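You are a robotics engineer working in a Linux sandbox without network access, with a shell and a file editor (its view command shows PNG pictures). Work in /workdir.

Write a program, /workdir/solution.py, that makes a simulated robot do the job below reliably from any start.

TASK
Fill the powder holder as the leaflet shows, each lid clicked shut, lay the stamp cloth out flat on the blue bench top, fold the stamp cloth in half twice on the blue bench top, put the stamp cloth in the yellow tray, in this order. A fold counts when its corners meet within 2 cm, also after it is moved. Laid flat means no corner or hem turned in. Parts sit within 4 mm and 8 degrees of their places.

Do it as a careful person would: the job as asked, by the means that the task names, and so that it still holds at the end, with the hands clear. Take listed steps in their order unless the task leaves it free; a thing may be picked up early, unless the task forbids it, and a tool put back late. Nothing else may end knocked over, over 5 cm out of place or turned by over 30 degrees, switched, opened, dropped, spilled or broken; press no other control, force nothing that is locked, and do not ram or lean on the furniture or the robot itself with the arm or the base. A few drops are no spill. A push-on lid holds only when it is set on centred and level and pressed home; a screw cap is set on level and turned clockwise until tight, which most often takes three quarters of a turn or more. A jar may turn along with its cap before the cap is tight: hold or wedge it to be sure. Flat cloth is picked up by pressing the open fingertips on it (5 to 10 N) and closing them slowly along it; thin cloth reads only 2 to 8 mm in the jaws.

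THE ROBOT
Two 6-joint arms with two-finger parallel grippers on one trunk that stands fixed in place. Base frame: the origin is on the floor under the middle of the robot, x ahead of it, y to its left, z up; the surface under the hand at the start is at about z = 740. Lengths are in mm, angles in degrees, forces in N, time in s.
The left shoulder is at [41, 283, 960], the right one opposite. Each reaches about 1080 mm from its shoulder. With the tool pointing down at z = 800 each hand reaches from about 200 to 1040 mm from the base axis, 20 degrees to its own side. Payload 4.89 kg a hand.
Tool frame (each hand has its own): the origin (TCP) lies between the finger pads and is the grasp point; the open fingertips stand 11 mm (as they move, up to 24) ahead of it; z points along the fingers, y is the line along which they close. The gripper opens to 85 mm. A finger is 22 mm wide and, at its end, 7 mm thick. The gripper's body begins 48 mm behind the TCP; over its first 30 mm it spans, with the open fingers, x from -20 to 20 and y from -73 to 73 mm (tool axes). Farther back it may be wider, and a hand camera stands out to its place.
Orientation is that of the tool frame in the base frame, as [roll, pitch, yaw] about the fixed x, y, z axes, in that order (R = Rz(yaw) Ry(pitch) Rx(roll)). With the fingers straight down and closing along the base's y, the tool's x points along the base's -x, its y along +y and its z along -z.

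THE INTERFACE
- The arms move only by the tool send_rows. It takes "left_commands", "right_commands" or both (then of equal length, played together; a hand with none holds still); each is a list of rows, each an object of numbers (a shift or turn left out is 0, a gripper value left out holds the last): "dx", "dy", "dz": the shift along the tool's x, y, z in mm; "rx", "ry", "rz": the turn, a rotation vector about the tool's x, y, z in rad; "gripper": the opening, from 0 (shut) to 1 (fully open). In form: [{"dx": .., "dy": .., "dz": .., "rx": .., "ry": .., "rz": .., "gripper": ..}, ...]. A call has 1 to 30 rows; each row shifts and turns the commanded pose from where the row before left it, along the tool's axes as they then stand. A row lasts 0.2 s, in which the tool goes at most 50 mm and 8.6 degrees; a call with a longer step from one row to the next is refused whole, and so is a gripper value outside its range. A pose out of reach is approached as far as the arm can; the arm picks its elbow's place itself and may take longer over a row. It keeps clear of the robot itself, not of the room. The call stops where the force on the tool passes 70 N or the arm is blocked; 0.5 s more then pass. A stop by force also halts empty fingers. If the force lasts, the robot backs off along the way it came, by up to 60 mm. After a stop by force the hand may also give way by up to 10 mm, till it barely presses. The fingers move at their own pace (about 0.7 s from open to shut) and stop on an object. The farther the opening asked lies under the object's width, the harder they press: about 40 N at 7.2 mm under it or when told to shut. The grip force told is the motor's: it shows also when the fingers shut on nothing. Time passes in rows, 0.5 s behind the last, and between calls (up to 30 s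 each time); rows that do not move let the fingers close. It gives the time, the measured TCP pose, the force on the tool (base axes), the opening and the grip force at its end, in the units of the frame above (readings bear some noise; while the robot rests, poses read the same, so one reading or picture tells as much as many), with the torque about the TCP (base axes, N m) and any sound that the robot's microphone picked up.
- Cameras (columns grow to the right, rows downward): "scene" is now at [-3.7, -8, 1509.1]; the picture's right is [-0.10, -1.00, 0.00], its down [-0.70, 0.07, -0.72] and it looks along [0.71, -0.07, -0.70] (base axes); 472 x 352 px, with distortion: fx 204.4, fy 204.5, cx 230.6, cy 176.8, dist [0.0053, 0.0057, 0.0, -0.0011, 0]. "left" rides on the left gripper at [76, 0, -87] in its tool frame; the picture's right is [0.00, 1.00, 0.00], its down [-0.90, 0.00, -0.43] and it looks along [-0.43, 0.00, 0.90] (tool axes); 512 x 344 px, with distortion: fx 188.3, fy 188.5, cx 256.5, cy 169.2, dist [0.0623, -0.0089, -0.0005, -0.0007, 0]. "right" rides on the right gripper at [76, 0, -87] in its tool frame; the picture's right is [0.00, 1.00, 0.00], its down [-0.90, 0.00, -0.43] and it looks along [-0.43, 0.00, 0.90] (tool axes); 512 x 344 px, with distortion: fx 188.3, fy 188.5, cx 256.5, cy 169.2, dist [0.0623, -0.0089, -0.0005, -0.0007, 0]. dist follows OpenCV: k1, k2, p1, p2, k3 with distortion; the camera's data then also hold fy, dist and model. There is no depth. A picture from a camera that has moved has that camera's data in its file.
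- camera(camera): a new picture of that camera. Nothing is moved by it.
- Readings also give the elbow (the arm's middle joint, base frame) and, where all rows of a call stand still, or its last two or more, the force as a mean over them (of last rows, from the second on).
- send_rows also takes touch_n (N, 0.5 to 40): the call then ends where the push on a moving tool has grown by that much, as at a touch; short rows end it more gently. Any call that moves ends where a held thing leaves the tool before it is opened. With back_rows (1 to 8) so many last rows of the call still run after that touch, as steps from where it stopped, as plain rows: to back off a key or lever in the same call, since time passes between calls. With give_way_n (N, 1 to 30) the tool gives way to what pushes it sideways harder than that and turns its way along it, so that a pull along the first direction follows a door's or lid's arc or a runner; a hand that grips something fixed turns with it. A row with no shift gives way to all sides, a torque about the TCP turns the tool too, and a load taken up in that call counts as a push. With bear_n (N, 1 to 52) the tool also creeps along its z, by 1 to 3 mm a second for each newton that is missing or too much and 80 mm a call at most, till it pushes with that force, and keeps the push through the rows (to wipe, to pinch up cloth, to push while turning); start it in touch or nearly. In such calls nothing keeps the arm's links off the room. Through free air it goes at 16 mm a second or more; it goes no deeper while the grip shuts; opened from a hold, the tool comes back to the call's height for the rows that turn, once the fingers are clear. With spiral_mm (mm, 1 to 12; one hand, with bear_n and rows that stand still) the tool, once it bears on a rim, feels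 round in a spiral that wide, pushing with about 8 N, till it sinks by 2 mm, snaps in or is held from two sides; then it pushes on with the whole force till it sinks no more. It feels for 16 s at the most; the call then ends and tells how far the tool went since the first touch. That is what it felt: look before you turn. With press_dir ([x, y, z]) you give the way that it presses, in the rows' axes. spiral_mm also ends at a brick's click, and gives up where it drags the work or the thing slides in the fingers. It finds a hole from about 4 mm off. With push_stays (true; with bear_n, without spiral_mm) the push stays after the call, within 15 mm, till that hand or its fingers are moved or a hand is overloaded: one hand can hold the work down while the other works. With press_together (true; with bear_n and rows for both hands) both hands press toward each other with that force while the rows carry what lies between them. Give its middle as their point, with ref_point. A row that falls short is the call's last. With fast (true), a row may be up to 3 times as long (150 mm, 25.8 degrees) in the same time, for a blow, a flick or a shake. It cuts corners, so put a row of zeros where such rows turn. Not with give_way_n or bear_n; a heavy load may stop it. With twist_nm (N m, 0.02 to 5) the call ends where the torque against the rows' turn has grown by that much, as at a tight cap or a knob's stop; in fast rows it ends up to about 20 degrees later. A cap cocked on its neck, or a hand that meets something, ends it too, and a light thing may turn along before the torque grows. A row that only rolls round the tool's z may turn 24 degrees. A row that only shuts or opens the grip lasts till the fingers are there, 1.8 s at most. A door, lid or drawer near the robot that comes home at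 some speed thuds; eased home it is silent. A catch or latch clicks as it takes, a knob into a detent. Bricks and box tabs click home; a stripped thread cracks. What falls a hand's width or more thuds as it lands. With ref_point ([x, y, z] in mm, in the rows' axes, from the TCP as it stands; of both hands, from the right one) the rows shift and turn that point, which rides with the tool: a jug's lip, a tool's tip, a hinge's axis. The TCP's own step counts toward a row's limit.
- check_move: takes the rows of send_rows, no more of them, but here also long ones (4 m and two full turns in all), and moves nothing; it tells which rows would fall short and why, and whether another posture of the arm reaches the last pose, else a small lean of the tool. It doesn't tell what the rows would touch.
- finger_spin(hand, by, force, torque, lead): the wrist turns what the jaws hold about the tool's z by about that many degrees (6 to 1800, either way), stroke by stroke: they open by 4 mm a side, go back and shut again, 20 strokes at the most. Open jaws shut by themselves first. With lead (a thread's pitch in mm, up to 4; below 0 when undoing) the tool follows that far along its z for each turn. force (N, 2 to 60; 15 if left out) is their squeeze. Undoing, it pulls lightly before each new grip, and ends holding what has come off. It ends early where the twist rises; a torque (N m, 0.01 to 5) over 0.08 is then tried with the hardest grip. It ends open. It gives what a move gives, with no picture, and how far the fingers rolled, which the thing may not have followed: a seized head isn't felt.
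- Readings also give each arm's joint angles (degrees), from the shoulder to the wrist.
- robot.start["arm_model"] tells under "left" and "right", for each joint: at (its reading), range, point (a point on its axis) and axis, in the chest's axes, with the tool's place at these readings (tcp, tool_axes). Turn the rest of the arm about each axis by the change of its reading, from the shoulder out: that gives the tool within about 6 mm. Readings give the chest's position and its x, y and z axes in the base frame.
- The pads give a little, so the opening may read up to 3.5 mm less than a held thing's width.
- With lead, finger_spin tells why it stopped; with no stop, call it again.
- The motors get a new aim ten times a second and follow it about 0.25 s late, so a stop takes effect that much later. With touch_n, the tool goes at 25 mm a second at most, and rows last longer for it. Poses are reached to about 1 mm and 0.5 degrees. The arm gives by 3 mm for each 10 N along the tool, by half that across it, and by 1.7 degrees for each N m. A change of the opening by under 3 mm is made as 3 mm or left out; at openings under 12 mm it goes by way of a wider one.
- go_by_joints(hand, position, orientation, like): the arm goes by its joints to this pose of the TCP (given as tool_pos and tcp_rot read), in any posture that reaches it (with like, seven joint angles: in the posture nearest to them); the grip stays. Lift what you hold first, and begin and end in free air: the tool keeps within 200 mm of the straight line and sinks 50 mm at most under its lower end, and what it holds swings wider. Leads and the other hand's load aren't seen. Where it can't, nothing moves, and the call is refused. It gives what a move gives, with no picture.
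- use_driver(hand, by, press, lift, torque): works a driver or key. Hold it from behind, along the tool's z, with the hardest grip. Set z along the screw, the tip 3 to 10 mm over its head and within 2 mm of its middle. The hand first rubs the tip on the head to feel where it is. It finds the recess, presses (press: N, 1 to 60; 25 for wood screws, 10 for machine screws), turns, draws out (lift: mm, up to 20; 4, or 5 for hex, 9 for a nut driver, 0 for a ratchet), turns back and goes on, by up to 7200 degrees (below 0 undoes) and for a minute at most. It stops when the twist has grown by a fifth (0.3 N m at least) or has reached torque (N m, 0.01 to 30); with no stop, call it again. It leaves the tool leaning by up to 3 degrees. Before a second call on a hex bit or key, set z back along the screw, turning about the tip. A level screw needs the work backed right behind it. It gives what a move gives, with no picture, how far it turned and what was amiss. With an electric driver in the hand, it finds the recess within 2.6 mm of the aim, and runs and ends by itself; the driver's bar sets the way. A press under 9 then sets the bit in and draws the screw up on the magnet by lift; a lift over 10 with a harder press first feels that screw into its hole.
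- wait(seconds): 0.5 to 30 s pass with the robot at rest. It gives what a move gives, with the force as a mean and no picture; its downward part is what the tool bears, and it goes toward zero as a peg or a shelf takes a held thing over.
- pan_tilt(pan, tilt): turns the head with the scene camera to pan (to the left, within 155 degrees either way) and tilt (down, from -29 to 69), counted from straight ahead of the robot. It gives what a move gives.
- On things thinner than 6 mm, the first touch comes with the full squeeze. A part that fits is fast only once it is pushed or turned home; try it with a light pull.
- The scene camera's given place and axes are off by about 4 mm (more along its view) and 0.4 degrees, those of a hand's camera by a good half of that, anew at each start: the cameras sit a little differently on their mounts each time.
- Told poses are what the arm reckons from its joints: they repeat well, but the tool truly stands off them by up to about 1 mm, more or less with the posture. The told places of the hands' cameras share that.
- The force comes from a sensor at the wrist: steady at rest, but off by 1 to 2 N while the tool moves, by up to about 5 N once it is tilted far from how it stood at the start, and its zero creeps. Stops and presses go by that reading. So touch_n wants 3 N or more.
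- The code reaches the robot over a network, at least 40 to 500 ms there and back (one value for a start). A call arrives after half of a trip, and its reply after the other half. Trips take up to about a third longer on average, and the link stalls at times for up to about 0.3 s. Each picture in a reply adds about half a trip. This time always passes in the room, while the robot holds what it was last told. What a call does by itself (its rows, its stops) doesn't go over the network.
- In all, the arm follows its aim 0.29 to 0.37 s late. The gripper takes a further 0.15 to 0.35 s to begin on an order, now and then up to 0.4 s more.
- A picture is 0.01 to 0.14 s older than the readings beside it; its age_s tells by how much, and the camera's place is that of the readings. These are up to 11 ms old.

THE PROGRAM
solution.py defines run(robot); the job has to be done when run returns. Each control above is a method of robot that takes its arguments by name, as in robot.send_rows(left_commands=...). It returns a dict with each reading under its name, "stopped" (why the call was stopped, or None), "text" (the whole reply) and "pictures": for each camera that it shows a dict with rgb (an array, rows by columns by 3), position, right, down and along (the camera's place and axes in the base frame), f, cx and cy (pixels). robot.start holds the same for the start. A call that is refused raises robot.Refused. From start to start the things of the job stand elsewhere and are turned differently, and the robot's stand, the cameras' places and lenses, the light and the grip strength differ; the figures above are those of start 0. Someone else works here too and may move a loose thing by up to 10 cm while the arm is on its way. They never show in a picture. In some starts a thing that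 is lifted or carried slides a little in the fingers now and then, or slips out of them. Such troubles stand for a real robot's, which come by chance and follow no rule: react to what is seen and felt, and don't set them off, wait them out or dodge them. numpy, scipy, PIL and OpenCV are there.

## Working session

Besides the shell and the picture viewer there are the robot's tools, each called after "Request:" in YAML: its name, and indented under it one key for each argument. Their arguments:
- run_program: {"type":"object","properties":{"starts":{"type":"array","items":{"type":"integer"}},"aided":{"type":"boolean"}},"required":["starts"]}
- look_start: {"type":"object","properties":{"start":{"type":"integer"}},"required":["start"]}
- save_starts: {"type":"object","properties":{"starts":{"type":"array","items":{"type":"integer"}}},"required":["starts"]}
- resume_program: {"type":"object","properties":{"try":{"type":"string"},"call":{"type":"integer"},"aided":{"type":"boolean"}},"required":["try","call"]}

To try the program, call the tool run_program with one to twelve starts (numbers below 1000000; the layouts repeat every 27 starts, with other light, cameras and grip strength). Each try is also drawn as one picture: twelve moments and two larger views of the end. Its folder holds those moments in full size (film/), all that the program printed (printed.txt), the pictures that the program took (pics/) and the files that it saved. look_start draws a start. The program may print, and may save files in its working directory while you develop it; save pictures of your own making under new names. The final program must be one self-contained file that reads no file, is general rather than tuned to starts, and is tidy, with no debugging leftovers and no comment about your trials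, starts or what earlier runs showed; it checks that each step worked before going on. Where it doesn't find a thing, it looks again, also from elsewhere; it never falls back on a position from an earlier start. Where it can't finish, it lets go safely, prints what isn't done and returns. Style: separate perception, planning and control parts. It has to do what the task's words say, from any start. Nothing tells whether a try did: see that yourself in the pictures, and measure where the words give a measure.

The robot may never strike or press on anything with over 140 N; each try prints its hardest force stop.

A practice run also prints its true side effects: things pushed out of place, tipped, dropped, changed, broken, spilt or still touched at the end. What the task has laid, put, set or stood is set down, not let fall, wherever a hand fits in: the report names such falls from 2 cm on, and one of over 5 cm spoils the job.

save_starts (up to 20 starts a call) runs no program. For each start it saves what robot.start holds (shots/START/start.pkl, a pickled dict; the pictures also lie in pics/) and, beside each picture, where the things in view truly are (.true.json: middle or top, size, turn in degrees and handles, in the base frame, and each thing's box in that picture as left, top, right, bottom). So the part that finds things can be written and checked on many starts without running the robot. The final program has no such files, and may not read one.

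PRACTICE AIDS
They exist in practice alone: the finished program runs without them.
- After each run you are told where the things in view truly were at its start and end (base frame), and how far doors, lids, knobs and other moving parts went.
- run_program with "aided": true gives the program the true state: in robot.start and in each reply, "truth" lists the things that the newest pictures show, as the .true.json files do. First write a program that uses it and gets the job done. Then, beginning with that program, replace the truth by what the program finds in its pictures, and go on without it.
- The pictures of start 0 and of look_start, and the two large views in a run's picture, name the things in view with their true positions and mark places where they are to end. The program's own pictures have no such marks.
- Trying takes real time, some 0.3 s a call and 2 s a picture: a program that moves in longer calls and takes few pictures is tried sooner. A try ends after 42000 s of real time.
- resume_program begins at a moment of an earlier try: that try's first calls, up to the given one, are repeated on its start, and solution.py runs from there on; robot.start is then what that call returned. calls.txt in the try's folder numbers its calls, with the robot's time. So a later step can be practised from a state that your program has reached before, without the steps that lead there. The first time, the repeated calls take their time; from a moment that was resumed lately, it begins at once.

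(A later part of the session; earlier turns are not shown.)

Request:
run_program:
  starts: [711,712,713,714,715,716,718,724,728,733]
  aided: false

```text
start 711: the program ran to its end; ended at 846 s after 371 calls; force stops 0; side effects: none; picture: runs/034_start711/film.png
truly, at the start (base frame, mm): powder holder middle [964.0, -106.0, 749.0], turned -58.0 degrees; champagne powder jar middle [743.0, 95.0, 757.0], turned -179.0 degrees; white powder jar middle [895.0, 278.0, 757.0], turned 80.0 degrees; teal powder jar middle [821.0, 375.0, 757.0], turned -28.0 degrees; ruby powder jar middle [677.0, 421.0, 757.0], turned -160.0 degrees; anti static dabber middle [867.0, 215.0, 776.0], turned 82.0 degrees; powder brush middle [783.0, 205.0, 776.0], turned 48.0 degrees; gold jar lid middle [720.0, 185.0, 746.0], turned 172.0 degrees; white jar lid middle [716.0, 30.0, 746.0], turned -173.0 degrees; teal jar lid middle [752.0, 278.0, 746.0], turned -34.0 degrees; red jar lid middle [832.0, 121.0, 746.0], turned 157.0 degrees; stamp cloth middle [748.0, -110.0, 756.0], its own corners [[760.0, -41.0, 743.0], [822.0, -78.0, 741.0], [801.0, -237.0, 752.0], [634.0, -133.0, 741.0]], 34% lying open; blue bench top top [869.0, -75.0, 740.0], turned -90.0 degrees; cloth tray top [833.0, -423.0, 744.0], turned -110.0 degrees; yellow tray middle [833.0, -423.0, 751.0], turned -110.0 degrees; powder leaflet middle [1040.0, 302.0, 873.0], turned -89.0 degrees
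truly, at the end (base frame, mm): powder holder middle [1016.0, -119.0, 749.0], turned -68.0 degrees; champagne powder jar middle [974.0, 2.0, 762.0], turned 148.0 degrees; white powder jar middle [996.0, -50.0, 762.0], turned 41.0 degrees; teal powder jar middle [1018.0, -105.0, 762.0], turned -75.0 degrees; ruby powder jar middle [1041.0, -159.0, 762.0], turned 139.0 degrees; anti static dabber middle [1059.0, -204.0, 781.0], turned 41.0 degrees; powder brush middle [1075.0, -244.0, 781.0], turned 0.0 degrees; gold jar lid middle [974.0, 2.0, 778.0], turned 140.0 degrees; white jar lid middle [996.0, -50.0, 778.0], turned -169.0 degrees; teal jar lid middle [1018.0, -105.0, 778.0], turned -81.0 degrees; red jar lid middle [1041.0, -159.0, 778.0], turned 88.0 degrees; stamp cloth middle [825.0, -428.0, 748.0], its own corners [[775.0, -351.0, 753.0], [779.0, -352.0, 749.0], [781.0, -350.0, 751.0], [781.0, -349.0, 753.0]], 27% lying open; blue bench top top [869.0, -75.0, 740.0], turned -90.0 degrees; cloth tray top [833.0, -423.0, 744.0], turned -110.0 degrees; yellow tray middle [833.0, -423.0, 751.0], turned -110.0 degrees
Looking again, as the fingers missed.
The job is done.

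start 712: the program ran to its end; ended at 2103 s after 958 calls; force stops 0; side effects: none; picture: runs/034_start712/film.png
truly, at the start (base frame, mm): powder holder middle [933.0, -129.0, 749.0], turned -89.0 degrees; champagne powder jar middle [871.0, 406.0, 757.0], turned 171.0 degrees; white powder jar middle [838.0, 110.0, 757.0], turned -176.0 degrees; teal powder jar middle [731.0, 43.0, 757.0], turned 88.0 degrees; ruby powder jar middle [766.0, 313.0, 757.0], turned 173.0 degrees; anti static dabber middle [902.0, 151.0, 776.0], turned -118.0 degrees; powder brush middle [696.0, 245.0, 776.0], turned 57.0 degrees; gold jar lid middle [690.0, 184.0, 746.0], turned 7.0 degrees; white jar lid middle [727.0, 110.0, 746.0], turned -23.0 degrees; teal jar lid middle [863.0, 225.0, 746.0], turned 1.0 degrees; red jar lid middle [691.0, 329.0, 746.0], turned -44.0 degrees; stamp cloth middle [780.0, -116.0, 757.0], its own corners [[777.0, -51.0, 749.0], [848.0, -78.0, 741.0], [821.0, -229.0, 741.0], [647.0, -118.0, 741.0]], 35% lying open; blue bench top top [869.0, -75.0, 740.0], turned -90.0 degrees; cloth tray top [786.0, -449.0, 744.0], turned -120.0 degrees; yellow tray middle [786.0, -449.0, 751.0], turned -120.0 degrees; powder leaflet middle [1039.0, 320.0, 873.0], turned -90.0 degrees
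truly, at the end (base frame, mm): powder holder middle [1018.0, -80.0, 749.0], turned -65.0 degrees; champagne powder jar middle [970.0, 40.0, 762.0], turned 157.0 degrees; white powder jar middle [994.0, -13.0, 762.0], turned -176.0 degrees; teal powder jar middle [1019.0, -66.0, 762.0], turned 99.0 degrees; ruby powder jar middle [1043.0, -119.0, 762.0], turned 158.0 degrees; anti static dabber middle [1064.0, -162.0, 781.0], turned -65.0 degrees; powder brush middle [1082.0, -201.0, 781.0], turned 36.0 degrees; gold jar lid middle [970.0, 40.0, 778.0], turned 8.0 degrees; white jar lid middle [994.0, -13.0, 778.0], turned -22.0 degrees; teal jar lid middle [1019.0, -66.0, 778.0], turned -5.0 degrees; red jar lid middle [1043.0, -119.0, 778.0], turned -66.0 degrees; stamp cloth middle [787.0, -456.0, 748.0], its own corners [[699.0, -475.0, 745.0], [698.0, -470.0, 745.0], [695.0, -467.0, 750.0], [698.0, -470.0, 751.0]], 27% lying open; blue bench top top [869.0, -75.0, 740.0], turned -90.0 degrees; cloth tray top [786.0, -449.0, 744.0], turned -120.0 degrees; yellow tray middle [786.0, -449.0, 751.0], turned -120.0 degrees
Looking again, as the fingers have no good hold of the cloth.
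Looking again, as the fingers have no good hold of the cloth.
Looking again, as the fingers have no good hold of the cloth.
Looking again, as the fingers have no good hold of the cloth.
The job is done.

start 713: the program ran to its end; ended at 1082 s after 498 calls; force stops 0; side effects: none; picture: runs/034_start713/film.png
truly, at the start (base frame, mm): powder holder middle [1024.0, -37.0, 749.0], turned 179.0 degrees; champagne powder jar middle [795.0, -18.0, 757.0], turned -29.0 degrees; white powder jar middle [927.0, 177.0, 757.0], turned -79.0 degrees; teal powder jar middle [929.0, 303.0, 757.0], turned -49.0 degrees; ruby powder jar middle [692.0, 157.0, 757.0], turned -89.0 degrees; anti static dabber middle [735.0, -17.0, 776.0], turned 45.0 degrees; powder brush middle [893.0, 74.0, 776.0], turned -155.0 degrees; gold jar lid middle [741.0, 394.0, 746.0], turned 107.0 degrees; white jar lid middle [822.0, 121.0, 746.0], turned -25.0 degrees; teal jar lid middle [736.0, 92.0, 746.0], turned 0.0 degrees; red jar lid middle [793.0, 221.0, 746.0], turned 140.0 degrees; stamp cloth middle [796.0, -160.0, 756.0], its own corners [[808.0, -85.0, 751.0], [873.0, -129.0, 741.0], [845.0, -279.0, 741.0], [665.0, -187.0, 741.0]], 34% lying open; blue bench top top [919.0, -125.0, 740.0], turned -90.0 degrees; cloth tray top [811.0, -435.0, 744.0], turned -113.0 degrees; yellow tray middle [811.0, -435.0, 751.0], turned -113.0 degrees
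truly, at the end (base frame, mm): powder holder middle [1048.0, -150.0, 749.0], turned 110.0 degrees; champagne powder jar middle [1085.0, -273.0, 762.0], turned -67.0 degrees; teal powder jar middle [1046.0, -163.0, 762.0], turned -86.0 degrees; ruby powder jar middle [1026.0, -111.0, 762.0], turned -117.0 degrees; anti static dabber middle [1008.0, -64.0, 781.0], turned 31.0 degrees; powder brush middle [993.0, -24.0, 781.0], turned -168.0 degrees; gold jar lid middle [1085.0, -273.0, 778.0], turned 40.0 degrees; white jar lid middle [1066.0, -219.0, 778.0], turned -47.0 degrees; teal jar lid middle [1046.0, -163.0, 778.0], turned -36.0 degrees; red jar lid middle [1026.0, -111.0, 778.0], turned 105.0 degrees; stamp cloth middle [803.0, -438.0, 748.0], its own corners [[764.0, -354.0, 747.0], [763.0, -355.0, 748.0], [757.0, -358.0, 751.0], [767.0, -359.0, 745.0]], 27% lying open; blue bench top top [919.0, -125.0, 740.0], turned -90.0 degrees; cloth tray top [811.0, -435.0, 744.0], turned -113.0 degrees; yellow tray middle [811.0, -435.0, 751.0], turned -113.0 degrees
The job is done.

start 714: the program ran to its end; ended at 717 s after 322 calls; force stops 0; side effects: none; picture: runs/034_start714/film.png
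truly, at the start (base frame, mm): powder holder middle [1042.0, -156.0, 749.0], turned 89.0 degrees; champagne powder jar middle [773.0, 110.0, 757.0], turned -142.0 degrees; white powder jar middle [830.0, 235.0, 757.0], turned 158.0 degrees; teal powder jar middle [914.0, 10.0, 757.0], turned -21.0 degrees; ruby powder jar middle [687.0, 60.0, 757.0], turned -12.0 degrees; anti static dabber middle [774.0, 39.0, 776.0], turned 45.0 degrees; powder brush middle [707.0, 306.0, 776.0], turned -161.0 degrees; gold jar lid middle [703.0, 208.0, 746.0], turned 36.0 degrees; white jar lid middle [861.0, 335.0, 746.0], turned -109.0 degrees; teal jar lid middle [795.0, 329.0, 746.0], turned -1.0 degrees; red jar lid middle [878.0, 117.0, 746.0], turned 52.0 degrees; stamp cloth middle [735.0, -97.0, 758.0], its own corners [[744.0, -26.0, 741.0], [809.0, -65.0, 741.0], [793.0, -212.0, 741.0], [618.0, -136.0, 741.0]], 33% lying open; blue bench top top [869.0, -75.0, 740.0], turned -90.0 degrees; cloth tray top [779.0, -365.0, 744.0], turned -101.0 degrees; yellow tray middle [779.0, -365.0, 751.0], turned -101.0 degrees
truly, at the end (base frame, mm): powder holder middle [1012.0, -109.0, 749.0], turned 75.0 degrees; champagne powder jar middle [973.0, -232.0, 762.0], turned -149.0 degrees; white powder jar middle [987.0, -177.0, 762.0], turned 152.0 degrees; teal powder jar middle [1002.0, -121.0, 762.0], turned -4.0 degrees; ruby powder jar middle [1017.0, -64.0, 762.0], turned -11.0 degrees; anti static dabber middle [1029.0, -17.0, 781.0], turned 53.0 degrees; powder brush middle [1041.0, 25.0, 781.0], turned -168.0 degrees; gold jar lid middle [973.0, -232.0, 778.0], turned 23.0 degrees; white jar lid middle [987.0, -177.0, 778.0], turned -123.0 degrees; teal jar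 lid middle [1002.0, -121.0, 778.0], turned -14.0 degrees; red jar lid middle [1017.0, -64.0, 778.0], turned 61.0 degrees; stamp cloth middle [775.0, -372.0, 748.0], its own corners [[716.0, -303.0, 745.0], [718.0, -307.0, 755.0], [720.0, -300.0, 748.0], [721.0, -299.0, 746.0]], 27% lying open; blue bench top top [869.0, -75.0, 740.0], turned -90.0 degrees; cloth tray top [779.0, -365.0, 744.0], turned -101.0 degrees; yellow tray middle [779.0, -365.0, 751.0], turned -101.0 degrees
The job is done.

start 715: the program ran to its end; ended at 5992 s after 2243 calls; force stops 0; side effects: none; picture: runs/034_start715/film.png
truly, at the start (base frame, mm): powder holder middle [954.0, -114.0, 749.0], turned 73.0 degrees; champagne powder jar middle [752.0, 120.0, 757.0], turned -88.0 degrees; white powder jar middle [701.0, 453.0, 757.0], turned -65.0 degrees; teal powder jar middle [797.0, 310.0, 757.0], turned -160.0 degrees; ruby powder jar middle [824.0, 113.0, 757.0], turned 119.0 degrees; anti static dabber middle [734.0, 257.0, 776.0], turned -39.0 degrees; powder brush middle [700.0, 206.0, 776.0], turned -15.0 degrees; gold jar lid middle [703.0, 335.0, 746.0], turned 179.0 degrees; white jar lid middle [660.0, 94.0, 746.0], turned 173.0 degrees; teal jar lid middle [893.0, 210.0, 746.0], turned -92.0 degrees; red jar lid middle [745.0, 26.0, 746.0], turned -91.0 degrees; stamp cloth middle [726.0, -98.0, 755.0], its own corners [[740.0, -20.0, 745.0], [804.0, -58.0, 741.0], [778.0, -217.0, 741.0], [593.0, -167.0, 744.0]], 38% lying open; blue bench top top [869.0, -75.0, 740.0], turned -90.0 degrees; cloth tray top [869.0, -434.0, 744.0], turned -77.0 degrees; yellow tray middle [869.0, -434.0, 751.0], turned -77.0 degrees
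truly, at the end (base frame, mm): powder holder middle [934.0, -254.0, 749.0], turned 10.0 degrees; champagne powder jar middle [805.0, -269.0, 762.0], turned -177.0 degrees; white powder jar middle [864.0, -259.0, 762.0], turned -174.0 degrees; teal powder jar middle [920.0, -249.0, 762.0], turned 107.0 degrees; ruby powder jar middle [977.0, -240.0, 762.0], turned 45.0 degrees; anti static dabber middle [1025.0, -231.0, 781.0], turned -118.0 degrees; powder brush middle [1068.0, -224.0, 781.0], turned -86.0 degrees; gold jar lid middle [805.0, -269.0, 778.0], turned 75.0 degrees; white jar lid middle [864.0, -259.0, 778.0], turned 87.0 degrees; teal jar lid middle [920.0, -249.0, 778.0], turned -179.0 degrees; red jar lid middle [977.0, -240.0, 778.0], turned -155.0 degrees; stamp cloth middle [862.0, -433.0, 749.0], its own corners [[923.0, -368.0, 748.0], [921.0, -366.0, 747.0], [923.0, -361.0, 751.0], [928.0, -372.0, 751.0]], 27% lying open; blue bench top top [869.0, -75.0, 740.0], turned -90.0 degrees; cloth tray top [869.0, -434.0, 744.0], turned -77.0 degrees; yellow tray middle [869.0, -434.0, 751.0], turned -77.0 degrees
Looking again, as the hand was stopped on its way.
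Looking again, as the fingers have no good hold of the cloth.
Looking again, as the fingers have no good hold of the cloth.
Looking again, as the hands are in each other's way.
Looking again, as the fingers have no good hold of the cloth.
The job is done.

start 716: the program ran to its end; ended at 1211 s after 532 calls; force stops 0; side effects: none; picture: runs/034_start716/film.png
truly, at the start (base frame, mm): powder holder middle [1022.0, -178.0, 749.0], turned 82.0 degrees; champagne powder jar middle [753.0, 328.0, 757.0], turned 65.0 degrees; white powder jar middle [896.0, 227.0, 757.0], turned -74.0 degrees; teal powder jar middle [623.0, 302.0, 757.0], turned 0.0 degrees; ruby powder jar middle [724.0, 141.0, 757.0], turned 81.0 degrees; anti static dabber middle [708.0, 467.0, 776.0], turned 28.0 degrees; powder brush middle [836.0, 388.0, 776.0], turned 20.0 degrees; gold jar lid middle [661.0, 230.0, 746.0], turned -114.0 degrees; white jar lid middle [737.0, 55.0, 746.0], turned 150.0 degrees; teal jar lid middle [655.0, 144.0, 746.0], turned 165.0 degrees; red jar lid middle [849.0, 83.0, 746.0], turned -103.0 degrees; stamp cloth middle [748.0, -110.0, 756.0], its own corners [[760.0, -41.0, 743.0], [822.0, -78.0, 741.0], [801.0, -237.0, 752.0], [634.0, -133.0, 741.0]], 34% lying open; blue bench top top [869.0, -75.0, 740.0], turned -90.0 degrees; cloth tray top [724.0, -377.0, 744.0], turned -95.0 degrees; yellow tray middle [724.0, -377.0, 751.0], turned -95.0 degrees
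truly, at the end (base frame, mm): powder holder middle [982.0, -236.0, 749.0], turned 76.0 degrees; champagne powder jar middle [944.0, -359.0, 762.0], turned 50.0 degrees; white powder jar middle [958.0, -302.0, 762.0], turned -97.0 degrees; teal powder jar middle [973.0, -247.0, 762.0], turned -30.0 degrees; anti static dabber middle [999.0, -144.0, 781.0], turned -10.0 degrees; powder brush middle [1010.0, -102.0, 781.0], turned -3.0 degrees; gold jar lid middle [944.0, -359.0, 778.0], turned -149.0 degrees; white jar lid middle [958.0, -302.0, 778.0], turned 135.0 degrees; teal jar lid middle [973.0, -247.0, 778.0], turned 145.0 degrees; red jar lid middle [987.0, -190.0, 778.0], turned -111.0 degrees; stamp cloth middle [721.0, -381.0, 748.0], its own corners [[653.0, -321.0, 745.0], [660.0, -321.0, 755.0], [654.0, -316.0, 747.0], [654.0, -317.0, 746.0]], 26% lying open; blue bench top top [869.0, -75.0, 740.0], turned -90.0 degrees; cloth tray top [724.0, -377.0, 744.0], turned -95.0 degrees; yellow tray middle [724.0, -377.0, 751.0], turned -95.0 degrees
Looking again, as the holder is not where it was.
Looking again, as the holder is not where it was.
Looking again, as the holder is not where it was.
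Looking again, as the holder is not where it was.
Looking again, as the holder is not where it was.
Looking again, as the holder is not where it was.
Looking again, as the gold lid does not go in.
The job is done.

start 718: the program ran to its end; ended at 778 s after 380 calls; force stops 0; side effects: none; picture: runs/034_start718/film.png
truly, at the start (base frame, mm): powder holder middle [959.0, -36.0, 749.0], turned -94.0 degrees; champagne powder jar middle [797.0, 99.0, 757.0], turned -18.0 degrees; white powder jar middle [706.0, 279.0, 757.0], turned -80.0 degrees; teal powder jar middle [749.0, 187.0, 757.0], turned 169.0 degrees; ruby powder jar middle [815.0, 516.0, 757.0], turned 72.0 degrees; anti static dabber middle [792.0, 344.0, 776.0], turned -93.0 degrees; powder brush middle [714.0, 111.0, 776.0], turned -127.0 degrees; gold jar lid middle [668.0, 350.0, 746.0], turned -112.0 degrees; white jar lid middle [676.0, 510.0, 746.0], turned -15.0 degrees; teal jar lid middle [789.0, 443.0, 746.0], turned -43.0 degrees; red jar lid middle [871.0, 304.0, 746.0], turned -9.0 degrees; stamp cloth middle [760.0, -99.0, 754.0], its own corners [[783.0, -14.0, 741.0], [835.0, -70.0, 741.0], [795.0, -224.0, 741.0], [619.0, -151.0, 741.0]], 37% lying open; blue bench top top [869.0, -25.0, 740.0], turned -90.0 degrees; cloth tray top [773.0, -371.0, 744.0], turned -93.0 degrees; yellow tray middle [773.0, -371.0, 751.0], turned -93.0 degrees; powder leaflet middle [1039.0, 370.0, 873.0], turned -90.0 degrees
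truly, at the end (base frame, mm): powder holder middle [802.0, 416.0, 749.0], turned -57.0 degrees; champagne powder jar middle [739.0, 529.0, 762.0], turned 9.0 degrees; white powder jar middle [770.0, 481.0, 762.0], turned -62.0 degrees; teal powder jar middle [801.0, 432.0, 762.0], turned -166.0 degrees; ruby powder jar middle [832.0, 382.0, 762.0], turned 66.0 degrees; anti static dabber middle [858.0, 342.0, 781.0], turned -93.0 degrees; powder brush middle [882.0, 304.0, 781.0], turned -111.0 degrees; gold jar lid middle [739.0, 529.0, 778.0], turned -96.0 degrees; white jar lid middle [770.0, 481.0, 778.0], turned -21.0 degrees; teal jar lid middle [801.0, 432.0, 778.0], turned -41.0 degrees; red jar lid middle [832.0, 382.0, 778.0], turned -14.0 degrees; stamp cloth middle [769.0, -376.0, 748.0], its own corners [[698.0, -320.0, 745.0], [704.0, -316.0, 749.0], [704.0, -312.0, 747.0], [705.0, -316.0, 746.0]], 26% lying open; blue bench top top [869.0, -25.0, 740.0], turned -90.0 degrees; cloth tray top [773.0, -371.0, 744.0], turned -93.0 degrees; yellow tray middle [773.0, -371.0, 751.0], turned -93.0 degrees
Looking again, as the white jar does not go in.
Looking again, as the fingers missed.
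The job is done.

start 724: the program ran to its end; ended at 800 s after 431 calls; force stops 0; side effects: none; picture: runs/034_start724/film.png
truly, at the start (base frame, mm): powder holder middle [960.0, -123.0, 749.0], turned -73.0 degrees; champagne powder jar middle [799.0, 81.0, 757.0], turned -115.0 degrees; white powder jar middle [633.0, 256.0, 757.0], turned 107.0 degrees; teal powder jar middle [879.0, 335.0, 757.0], turned -155.0 degrees; ruby powder jar middle [724.0, 138.0, 757.0], turned -43.0 degrees; anti static dabber middle [749.0, 494.0, 776.0], turned -18.0 degrees; powder brush middle [757.0, 321.0, 776.0], turned 156.0 degrees; gold jar lid middle [685.0, 386.0, 746.0], turned -19.0 degrees; white jar lid middle [741.0, 218.0, 746.0], turned -142.0 degrees; teal jar lid middle [825.0, 411.0, 746.0], turned 56.0 degrees; red jar lid middle [877.0, 127.0, 746.0], turned 56.0 degrees; stamp cloth middle [748.0, -110.0, 756.0], its own corners [[760.0, -41.0, 743.0], [822.0, -78.0, 741.0], [801.0, -237.0, 752.0], [634.0, -133.0, 741.0]], 34% lying open; blue bench top top [869.0, -75.0, 740.0], turned -90.0 degrees; cloth tray top [772.0, -431.0, 744.0], turned -79.0 degrees; yellow tray middle [772.0, -431.0, 751.0], turned -79.0 degrees
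truly, at the end (base frame, mm): powder holder middle [910.0, -70.0, 749.0], turned -105.0 degrees; champagne powder jar middle [952.0, 52.0, 762.0], turned -114.0 degrees; white powder jar middle [936.0, -3.0, 762.0], turned 92.0 degrees; teal powder jar middle [920.0, -59.0, 762.0], turned -177.0 degrees; ruby powder jar middle [906.0, -114.0, 762.0], turned -64.0 degrees; anti static dabber middle [892.0, -161.0, 781.0], turned -64.0 degrees; powder brush middle [880.0, -204.0, 781.0], turned 119.0 degrees; gold jar lid middle [952.0, 52.0, 778.0], turned -41.0 degrees; white jar lid middle [936.0, -3.0, 778.0], turned -157.0 degrees; teal jar lid middle [920.0, -59.0, 778.0], turned 26.0 degrees; red jar lid middle [906.0, -114.0, 778.0], turned 40.0 degrees; stamp cloth middle [773.0, -439.0, 748.0], its own corners [[698.0, -385.0, 753.0], [700.0, -383.0, 751.0], [702.0, -381.0, 748.0], [705.0, -384.0, 746.0]], 27% lying open; blue bench top top [869.0, -75.0, 740.0], turned -90.0 degrees; cloth tray top [772.0, -431.0, 744.0], turned -79.0 degrees; yellow tray middle [772.0, -431.0, 751.0], turned -79.0 degrees
Looking again, as something is in the way of the fingers.
Looking again, as something is in the way of the fingers.
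Looking again, as something is in the way of the fingers.
Looking again, as something is in the way of the fingers.
Looking again, as something is in the way of the fingers.
Looking again, as something is in the way of the fingers.
Looking again, as something is in the way of the fingers.
Looking again, as something is in the way of the fingers.
The job is done.

start 728: the program ran to its end; ended at 572 s after 302 calls; force stops 0; side effects: none; picture: runs/034_start728/film.png
truly, at the start (base frame, mm): powder holder middle [986.0, -57.0, 749.0], turned 136.0 degrees; champagne powder jar middle [925.0, 138.0, 757.0], turned -15.0 degrees; white powder jar middle [746.0, 112.0, 757.0], turned 152.0 degrees; teal powder jar middle [784.0, 344.0, 757.0], turned -12.0 degrees; ruby powder jar middle [738.0, 188.0, 757.0], turned -66.0 degrees; anti static dabber middle [905.0, 504.0, 776.0], turned 97.0 degrees; powder brush middle [690.0, 448.0, 776.0], turned 81.0 degrees; gold jar lid middle [654.0, 307.0, 746.0], turned -43.0 degrees; white jar lid middle [662.0, 150.0, 746.0], turned 158.0 degrees; teal jar lid middle [730.0, 524.0, 746.0], turned 152.0 degrees; red jar lid middle [823.0, 422.0, 746.0], turned -171.0 degrees; stamp cloth middle [748.0, -10.0, 756.0], its own corners [[760.0, 59.0, 743.0], [822.0, 22.0, 741.0], [801.0, -137.0, 752.0], [634.0, -33.0, 741.0]], 34% lying open; blue bench top top [869.0, 25.0, 740.0], turned -90.0 degrees; cloth tray top [744.0, -343.0, 744.0], turned -81.0 degrees; powder leaflet middle [1038.0, 414.0, 873.0], turned -88.0 degrees; yellow tray middle [744.0, -343.0, 751.0], turned -81.0 degrees
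truly, at the end (base frame, mm): powder holder middle [1017.0, -66.0, 749.0], turned 80.0 degrees; champagne powder jar middle [987.0, -192.0, 762.0], turned -29.0 degrees; white powder jar middle [998.0, -135.0, 762.0], turned 145.0 degrees; teal powder jar middle [1009.0, -78.0, 762.0], turned -33.0 degrees; ruby powder jar middle [1019.0, -21.0, 762.0], turned -74.0 degrees; anti static dabber middle [1027.0, 28.0, 781.0], turned 44.0 degrees; powder brush middle [1035.0, 70.0, 781.0], turned 59.0 degrees; gold jar lid middle [987.0, -192.0, 778.0], turned -65.0 degrees; white jar lid middle [998.0, -135.0, 778.0], turned 143.0 degrees; teal jar lid middle [1009.0, -78.0, 778.0], turned 122.0 degrees; red jar lid middle [1019.0, -21.0, 778.0], turned 166.0 degrees; stamp cloth middle [749.0, -350.0, 748.0], its own corners [[678.0, -292.0, 750.0], [685.0, -287.0, 752.0], [684.0, -286.0, 747.0], [682.0, -291.0, 745.0]], 27% lying open; blue bench top top [869.0, 25.0, 740.0], turned -90.0 degrees; cloth tray top [744.0, -343.0, 744.0], turned -81.0 degrees; yellow tray middle [744.0, -343.0, 751.0], turned -81.0 degrees
The job is done.

start 733: the program ran to its end; ended at 704 s after 345 calls; force stops 0; side effects: none; picture: runs/034_start733/film.png
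truly, at the start (base frame, mm): powder holder middle [1027.0, -204.0, 749.0], turned -122.0 degrees; champagne powder jar middle [904.0, 37.0, 757.0], turned -37.0 degrees; white powder jar middle [772.0, 130.0, 757.0], turned 51.0 degrees; teal powder jar middle [870.0, 205.0, 757.0], turned -130.0 degrees; ruby powder jar middle [799.0, 218.0, 757.0], turned 4.0 degrees; anti static dabber middle [714.0, 22.0, 776.0], turned 94.0 degrees; powder brush middle [889.0, 280.0, 776.0], turned -179.0 degrees; gold jar lid middle [790.0, -65.0, 746.0], turned 84.0 degrees; white jar lid middle [801.0, 28.0, 746.0], turned 34.0 degrees; teal jar lid middle [817.0, 363.0, 746.0], turned -122.0 degrees; red jar lid middle [716.0, 229.0, 746.0], turned -52.0 degrees; stamp cloth middle [782.0, -192.0, 755.0], its own corners [[784.0, -119.0, 741.0], [859.0, -151.0, 741.0], [867.0, -294.0, 753.0], [663.0, -228.0, 777.0]], 35% lying open; blue bench top top [919.0, -175.0, 740.0], turned -90.0 degrees; cloth tray top [900.0, -529.0, 744.0], turned -90.0 degrees
truly, at the end (base frame, mm): powder holder middle [1053.0, -384.0, 749.0], turned -60.0 degrees; champagne powder jar middle [995.0, -270.0, 762.0], turned -54.0 degrees; white powder jar middle [1024.0, -319.0, 762.0], turned 37.0 degrees; teal powder jar middle [1053.0, -369.0, 762.0], turned -156.0 degrees; ruby powder jar middle [1081.0, -419.0, 762.0], turned -29.0 degrees; anti static dabber middle [1106.0, -462.0, 781.0], turned 62.0 degrees; powder brush middle [1127.0, -499.0, 781.0], turned 157.0 degrees; gold jar lid middle [995.0, -270.0, 778.0], turned 106.0 degrees; white jar lid middle [1024.0, -319.0, 778.0], turned 22.0 degrees; teal jar lid middle [1053.0, -369.0, 778.0], turned -160.0 degrees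; red jar lid middle [1081.0, -419.0, 778.0], turned -94.0 degrees; stamp cloth middle [902.0, -535.0, 748.0], its own corners [[841.0, -467.0, 753.0], [843.0, -463.0, 754.0], [840.0, -465.0, 747.0], [845.0, -471.0, 745.0]], 27% lying open; blue bench top top [919.0, -175.0, 740.0], turned -90.0 degrees; cloth tray top [900.0, -529.0, 744.0], turned -90.0 degrees; yellow tray middle [900.0, -529.0, 751.0], turned -90.0 degrees
The job is done.
```

```bash
cd /workdir; cat > tmp/judge34.py <<'E'
import numpy as np, itertools
R={
711:((1016,-119,-68),[(974,2),(996,-50),(1018,-105),(1041,-159),(1059,-204),(1075,-244)],[[775,-351,753],[779,-352,749],[781,-350,751],[781,-349,753]],(825,-428),(833,-423,-110)),
712:((1018,-80,-65),[(970,40),(994,-13),(1019,-66),(1043,-119),(1064,-162),(1082,-201)],[[699,-475,745],[698,-470,745],[695,-467,750],[698,-470,751]],(787,-456),(786,-449,-120)),
713:((1048,-150,110),[(1085,-273),(1066,-219),(1046,-163),(1026,-111),(1008,-64),(993,-24)],[[764,-354,747],[763,-355,748],[757,-358,751],[767,-359,745]],(803,-438),(811,-435,-113)),
714:((1012,-109,75),[(973,-232),(987,-177),(1002,-121),(1017,-64),(1029,-17),(1041,25)],[[716,-303,745],[718,-307,755],[720,-300,748],[721,-299,746]],(775,-372),(779,-365,-101)),
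715:((934,-254,10),[(805,-269),(864,-259),(920,-249),(977,-240),(1025,-231),(1068,-224)],[[923,-368,748],[921,-366,747],[923,-361,751],[928,-372,751]],(862,-433),(869,-434,-77)),
716:((982,-236,76),[(944,-359),(958,-302),(973,-247),(987,-190),(999,-144),(1010,-102)],[[653,-321,745],[660,-321,755],[654,-316,747],[654,-317,746]],(721,-381),(724,-377,-95)),
718:((802,416,-57),[(739,529),(770,481),(801,432),(832,382),(858,342),(882,304)],[[698,-320,745],[704,-316,749],[704,-312,747],[705,-316,746]],(769,-376),(773,-371,-93)),
724:((910,-70,-105),[(952,52),(936,-3),(920,-59),(906,-114),(892,-161),(880,-204)],[[698,-385,753],[700,-383,751],[702,-381,748],[705,-384,746]],(773,-439),(772,-431,-79)),
728:((1017,-66,80),[(987,-192),(998,-135),(1009,-78),(1019,-21),(1027,28),(1035,70)],[[678,-292,750],[685,-287,752],[684,-286,747],[682,-291,745]],(749,-350),(744,-343,-81)),
733:((1053,-384,-60),[(995,-270),(1024,-319),(1053,-369),(1081,-419),(1106,-462),(1127,-499)],[[841,-467,753],[843,-463,754],[840,-465,747],[845,-471,745]],(902,-535),(900,-529,-90)),
}
def loc(p,h):
    a=np.radians(h[2]);d=np.array(p[:2],float)-h[:2]
    return np.array([d[0]*np.cos(a)+d[1]*np.sin(a),-d[0]*np.sin(a)+d[1]*np.cos(a)])
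L={s:np.array([loc(p,r[0]) for p in r[1]]) for s,r in R.items()}
m=np.median(list(L.values()),0);print(m.round(1).tolist())
for s,r in R.items():
    c=np.array(r[2],float)
    print(s,'parts off %.1f'%np.linalg.norm(L[s]-m,axis=1).max(),'corners %.1f'%max(np.linalg.norm(a-b) for a,b in itertools.combinations(c,2)),'cloth in tray',loc(r[3],r[4]).round(0), 'corner', loc(c.mean(0),r[4]).round(0))
E
python3 tmp/judge34.py; ls runs/034_start715 runs/034_start715/film
```

```text
[[-128.8, 7.3], [-71.1, 7.3], [-13.0, 6.8], [44.8, 6.7], [93.7, 6.9], [137.1, 6.4]]
711 parts off 2.3 corners 6.4 cloth in tray [ 7. -6.] corner [-50. -76.]
712 parts off 1.3 corners 10.2 cloth in tray [6. 4.] corner [ 63. -66.]
713 parts off 2.2 corners 11.7 cloth in tray [ 6. -6.] corner [-53. -75.]
714 parts off 1.4 corners 12.4 cloth in tray [ 8. -3.] corner [-50. -71.]
715 parts off 1.3 corners 12.1 cloth in tray [-3. -7.] corner [-53.  68.]
716 parts off 1.3 corners 12.2 cloth in tray [ 4. -3.] corner [-52. -74.]
718 parts off 1.5 corners 10.2 cloth in tray [ 5. -4.] corner [-51. -73.]
724 parts off 1.7 corners 9.9 cloth in tray [ 8. -1.] corner [-60. -60.]
728 parts off 1.1 corners 9.0 cloth in tray [8. 4.] corner [-63. -53.]
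733 parts off 1.2 corners 12.2 cloth in tray [6. 2.] corner [-62. -58.]
runs/034_start715:
calls.txt
film
film.png
pics
printed.txt
solution.py

runs/034_start715/film:
00_0s.png
01_118s.png
02_241s.png
03_580s.png
04_991s.png
05_1518s.png
06_2075s.png
07_2841s.png
08_3495s.png
09_4294s.png
10_5011s.png
11_5992s.png
```

View /workdir/runs/034_start715/film.png

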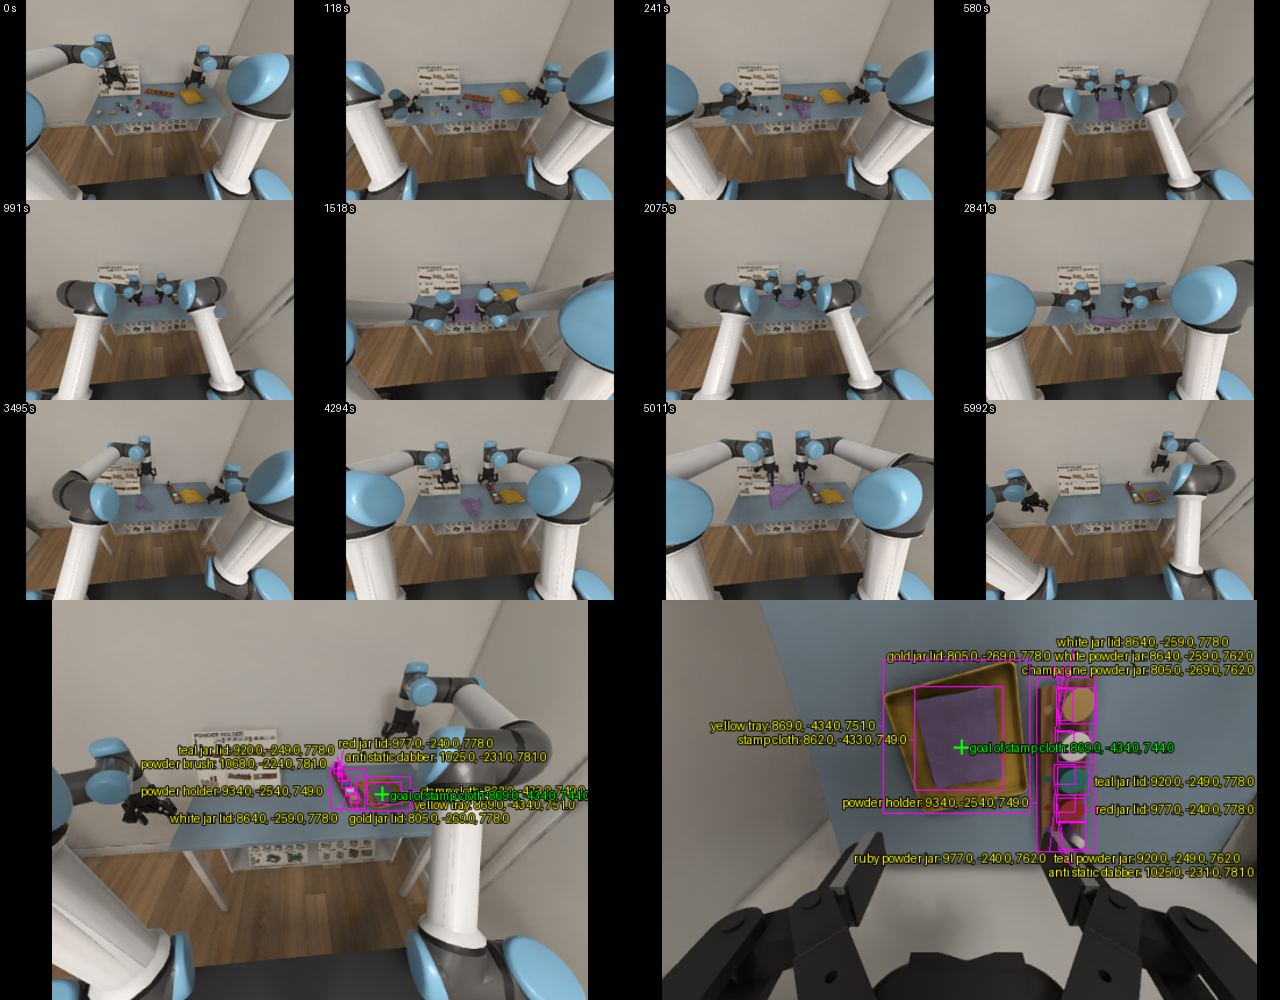

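View /workdir/runs/034_start716/film.png

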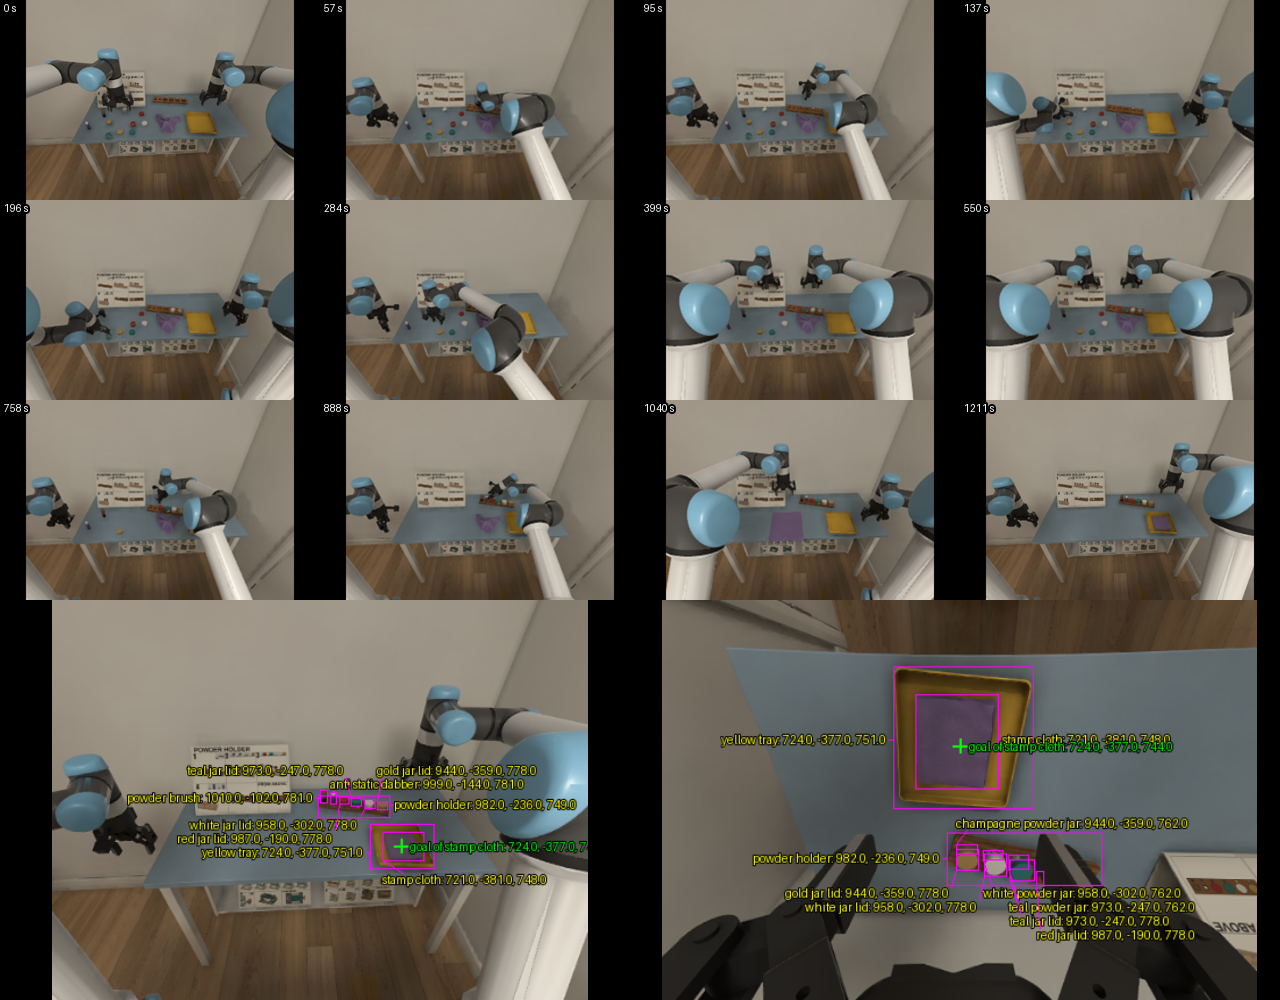

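View /workdir/runs/034_start724/film.png

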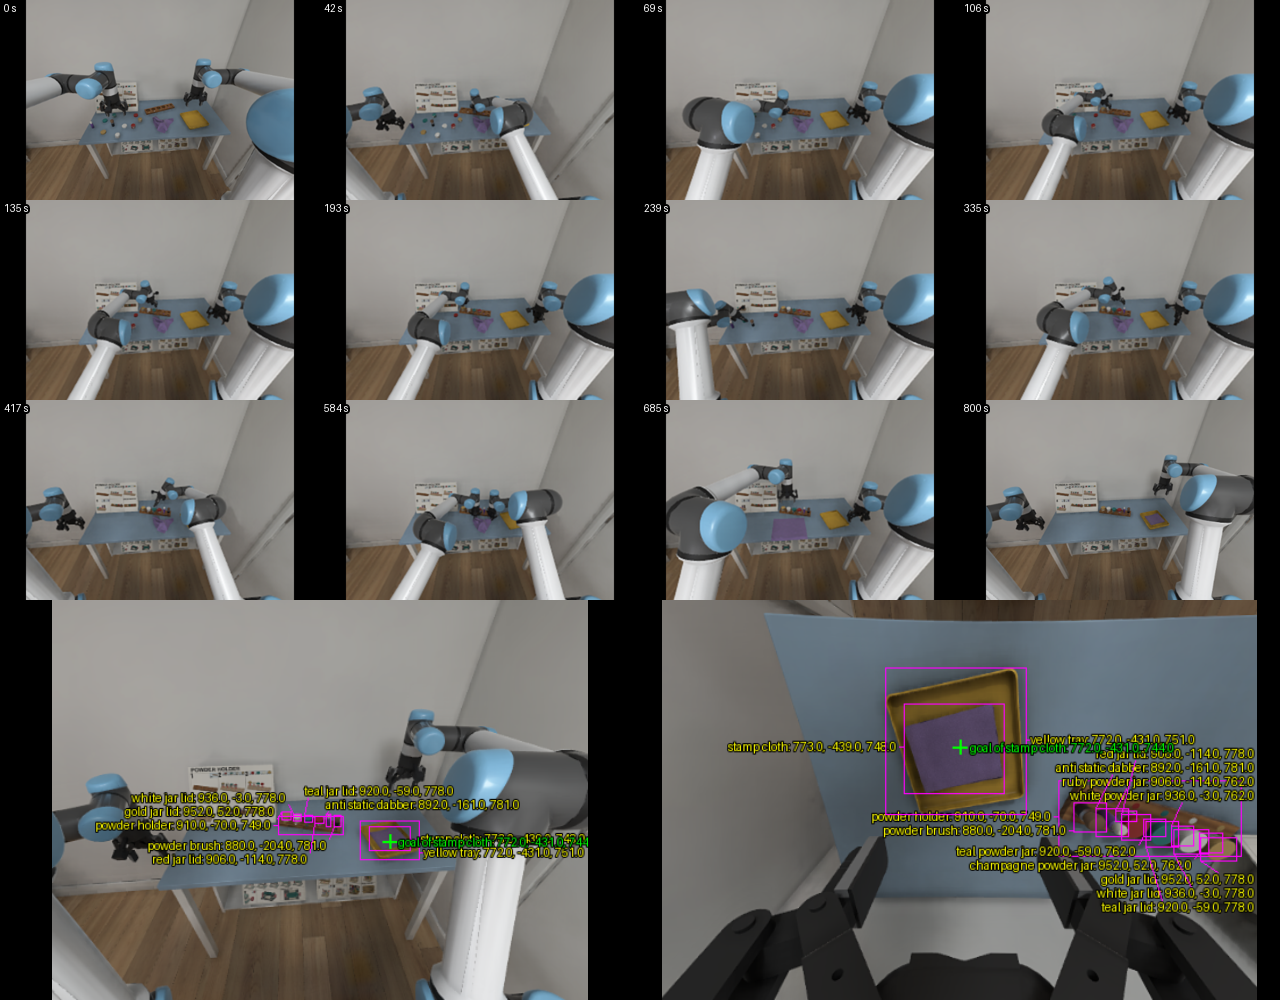

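```bash
cd /workdir; python3 - <<'E'
from PIL import Image, ImageDraw
ss=[711,712,713,714,718,728,733]
S=Image.new('RGB',(1600,4*300//1),'black')
for i,s in enumerate(ss):
    im=Image.open(f'runs/034_start{s}/film.png').convert('RGB').crop((0,600,1280,1000)).resize((800,250))
    S.paste(im,((i%2)*800,(i//2)*300+20)); ImageDraw.Draw(S).text(((i%2)*800+5,(i//2)*300+4),str(s),fill='white')
S.save('tmp/ends34.png')
E
head -c 900 runs/034_start724/calls.txt; echo; for s in 711 712 713 714 715 716 718 724 728 733; do echo $s snaps $(grep -ci "snap\|click" runs/034_start$s/calls.txt) thud $(grep -ci "thud" runs/034_start$s/calls.txt) pics $(ls runs/034_start$s/pics | grep -c png); done; cat tmp/rep.py | head -50; sed -n 1,100p src/f_holder.py
```

```text
1 2.4 s send_rows
2 2.4 s camera
3 2.5 s camera
4 5.0 s send_rows
5 5.0 s camera
6 5.1 s camera
7 7.0 s send_rows
8 7.0 s camera
9 7.1 s camera
10 17.4 s send_rows
11 17.4 s camera
12 19.2 s send_rows
13 19.3 s camera
14 22.9 s send_rows
15 23.0 s camera
16 25.4 s send_rows
17 25.5 s camera
18 30.6 s send_rows
19 30.7 s camera
20 34.0 s send_rows
21 34.9 s send_rows
22 36.4 s send_rows
23 38.1 s send_rows
24 42.0 s send_rows
25 44.2 s send_rows
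26 45.5 s send_rows
27 47.5 s send_rows
28 47.6 s camera
29 54.6 s send_rows
30 54.7 s camera
31 56.5 s send_rows
32 56.6 s camera
33 61.3 s send_rows
34 61.4 s camera
35 63.8 s send_rows
36 63.8 s camera
37 68.9 s send_rows
38 69.0 s camera
39 71.3 s send_rows
40 72.2 s send_rows
41 73.8 s send_rows
42 75.4 s send_rows
43 76.5 s send_rows
44 78.3 s send_rows
45 78.4 s camera
46 80.8 s send_rows
47 82.4 s send_rows
48 84.0 s send_rows
49 85.3 s se
711 snaps 0 thud 0 pics 74
712 snaps 0 thud 0 pics 159
713 snaps 0 thud 0 pics 82
714 snaps 0 thud 0 pics 63
715 snaps 0 thud 0 pics 294
716 snaps 0 thud 0 pics 125
718 snaps 0 thud 0 pics 80
724 snaps 0 thud 0 pics 118
728 snaps 0 thud 0 pics 62
733 snaps 0 thud 0 pics 68
"""replay cloth looks of an unaided run: rep.py RUN START"""
import sys, glob, json, os, re
import numpy as np, cv2
from PIL import Image
G = {}; exec(open('/workdir/tmp/solution_033.py').read(), G); globals().update({k: v for k, v in G.items() if not k.startswith('__')})
run, start = sys.argv[1:3]
d = f'/workdir/runs/{run}_start{start}'
calls = [l.split() for l in open(d + '/calls.txt') if l[0].isdigit()]
clock = {int(c[0]): float(c[1]) for c in calls}
files = sorted(glob.glob(d + '/pics/*.png'), key=lambda f: int(os.path.basename(f).split('_')[0]))
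os.makedirs(f'/workdir/tmp/rep/{start}', exist_ok=True)
cast = {}; last = 0; ns = [int(os.path.basename(f).split('_')[0]) for f in files]
for f, n in zip(files, ns):
    hand = os.path.basename(f).split('_')[1][:-4]
    if hand == 'scene' or n == 0: continue
    j = json.load(open(f[:-4] + '.json')); j['rgb'] = np.array(Image.open(f).convert('RGB'))
    if hand not in cast: cast[hand] = View(j).cast
    p = np.array(j['position'])
    if abs(p[2] - 1127) > 4: continue
    v = View(j, cast[hand])
    c = Cloth.seen_in(v, np.array([750, p[1]]), 742)
    if c is None: print(n, 'none'); continue
    s = 'FLAT' if c.is_flat() else 'F1' if c.is_folded(1) else 'F2' if c.is_folded(2) else ''
    print(n, f'+{n - last} t{clock.get(n, 0):.0f} {c.spread:.3f}', c.sides.round().astype(int).tolist(), 'g', c.gaps.round().astype(int).tolist(), 'c', c.centre.round().astype(int).tolist(), 'x0', int(c.outline[:, 0].min()), ('l%d' % c.ledge()) if c.spread < 0.56 and c.gaps.max() < 15 else '', s)
    last = n
    g = plan_grid(c.centre - 190, c.centre + 190, 1.0)
    img = v.sample(v.rgb, at_height(g, 742))[::-1, ::-1].clip(0, 255).astype(np.uint8).copy()
    cv2.putText(img, str(n), (4, 24), 0, 0.9, (255, 255, 0), 2)
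    Image.fromarray(img).save(f'/workdir/tmp/rep/{start}/{n:04d}.png')


# ======================================================================================
# Control: looking round, and filling the holder.
# ======================================================================================

SURVEYS = (  # poses of the left hand, which the right hand mirrors
    ((700, 400, 1030, 0, 0), (690, 140, 1030, 0, 0), (800, 140, 1030, 0, 15)),
    ((820, 330, 1000, 0, 15), (760, 160, 960, 0, 10), (720, 270, 980, 0, 0), (740, 520, 1000, 0, 5)))


def survey(body, world, needed):
    """Looks over the bench, again from elsewhere if a needed thing does not show; gives the things not found."""
    for stations in SURVEYS:
        views = []
        for x, y, z, yaw, lean in stations:
            body.travel({hand: [x, y * SIDE[hand], z, yaw, lean, 0] for hand in HANDS}, world.blocks(), OPEN)
            views += [body.look(hand) for hand in HANDS]
        missing = world.update(views)
        if not set(needed) & set(missing):
            break
    return missing


class HolderWork:
    """Puts the parts into the holder, and the holder out of the cloth's way."""

    def __init__(self, body, world):
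        self.body, self.world = body, world
        self.calibrations = dict.fromkeys(HANDS, 0)
        self.tries = collections.Counter()

    def rise(self, part):
        """How much higher the camera stands for a part, so that each new try has a new view."""
        return 16.0 * ((self.tries[part] - 1) % 3)

    def calibrate(self, hand):
        """Finds how the hand's camera sits, once the hand can look at the holder from all round."""
        body, world = self.body, self.world
        if hand in body.mount or self.calibrations[hand] == 2:
            return
        dots = at_height(world.holder.at(DOTS[1:5]), HOLDER_Z)
        target = dots[arm_posture(hand, pose_with(np.zeros(3), dots, 0))[0].argmin()]
        low, high = (look_poses(hand, target, z, world.blocks()) for z in (SIGHT_Z, SIGHT_Z + 75))
        if not len(high) or not len(low) or np.ptp(low[:, 3]) < 140:
            return
        yaws = np.linspace(max(low[0, 3], low[-1, 3] - 270), low[-1, 3], 4)
        views = []
        for poses, yaw in list(zip((low, high, high, low), yaws))[::1 if body.pose(hand)[3] < yaws.mean() else -1]:
            body.go_alone(hand, poses[np.abs(poses[:, 3] - yaw).argmin()], world.blocks(), OPEN)
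            views.append(body.look(hand))
        self.calibrations[hand] += 1
        mount = fit_mount(views, world.holder)
        if mount is None:
            raise Trouble('the holder is not where it was')
        body.mount[hand] = mount

    def sight_holder(self, hand, near):
        """Finds the holder's exact place in a new picture; tells whether it shows where it was."""
        holder = fit_holder(self.body.look(hand), self.world.holder, near[:2])
        self.world.holder = holder or self.world.holder
        return holder is not None

    def look_at_holder(self, hand, near):
        """Sights the holder near a pose, from a second place too if need be."""
        body, world = self.body, self.world
        dots = at_height(world.holder.at(DOTS), HOLDER_Z)
        order = np.argsort(np.linalg.norm(dots - near[:3], axis=1) + [200, 0, 0, 0, 0, 200])
        stations = (look_poses(hand, dots[k], SIGHT_Z + rise, world.blocks()) for k, rise in zip(order, (20, 50) * 3))
        for poses in itertools.islice(filter(len, stations), 3):
            body.go_alone(hand, poses[np.linalg.norm((poses - near)[:, 3:], axis=1).argmin()], world.blocks(), OPEN)
            if self.sight_holder(hand, near):
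                return
        raise Trouble('the holder is not where it was')

    def close_on(self, hand, pose, opening, width, depth):
        """Lowers the open fingers by `depth` round a thing of that width, and grips it."""
        body = self.body
        body.travel({hand: shifted(pose, dz=depth + 25)}, self.world.blocks(), opening, pose[2] + depth + 25)
        body.go({hand: shifted(pose, dz=depth + 4)})
        if not body.go({hand: pose}, touch_n=5) and body.pose(hand)[2] > pose[2] + 2:
            raise Trouble('something is in the way of the fingers')
        body.grip([hand], 0)
        if not width - 8 < body.width(hand) < width + 8:
            raise Trouble('the fingers missed')

    def release(self, hand, opening, rise):
        self.body.grip([hand], opening)
        self.body.go({hand: [shifted(self.body.pose(hand), dz=z) for z in (8, 24, rise)]})

    def slide(self, cost_of, least_gain):
        """Slides the holder to where the cost is lower; tells whether it stays because that is not worth it."""
        body, world = self.body, self.world
        slide = plan_slide(world, cost_of, least_gain)
        if slide is None:
            return True
        hand, before = slide.hand, world.holder
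        self.calibrate(hand)
        self.look_at_holder(hand, slide.poses[0])
        first = slide.poses[0].copy()
```

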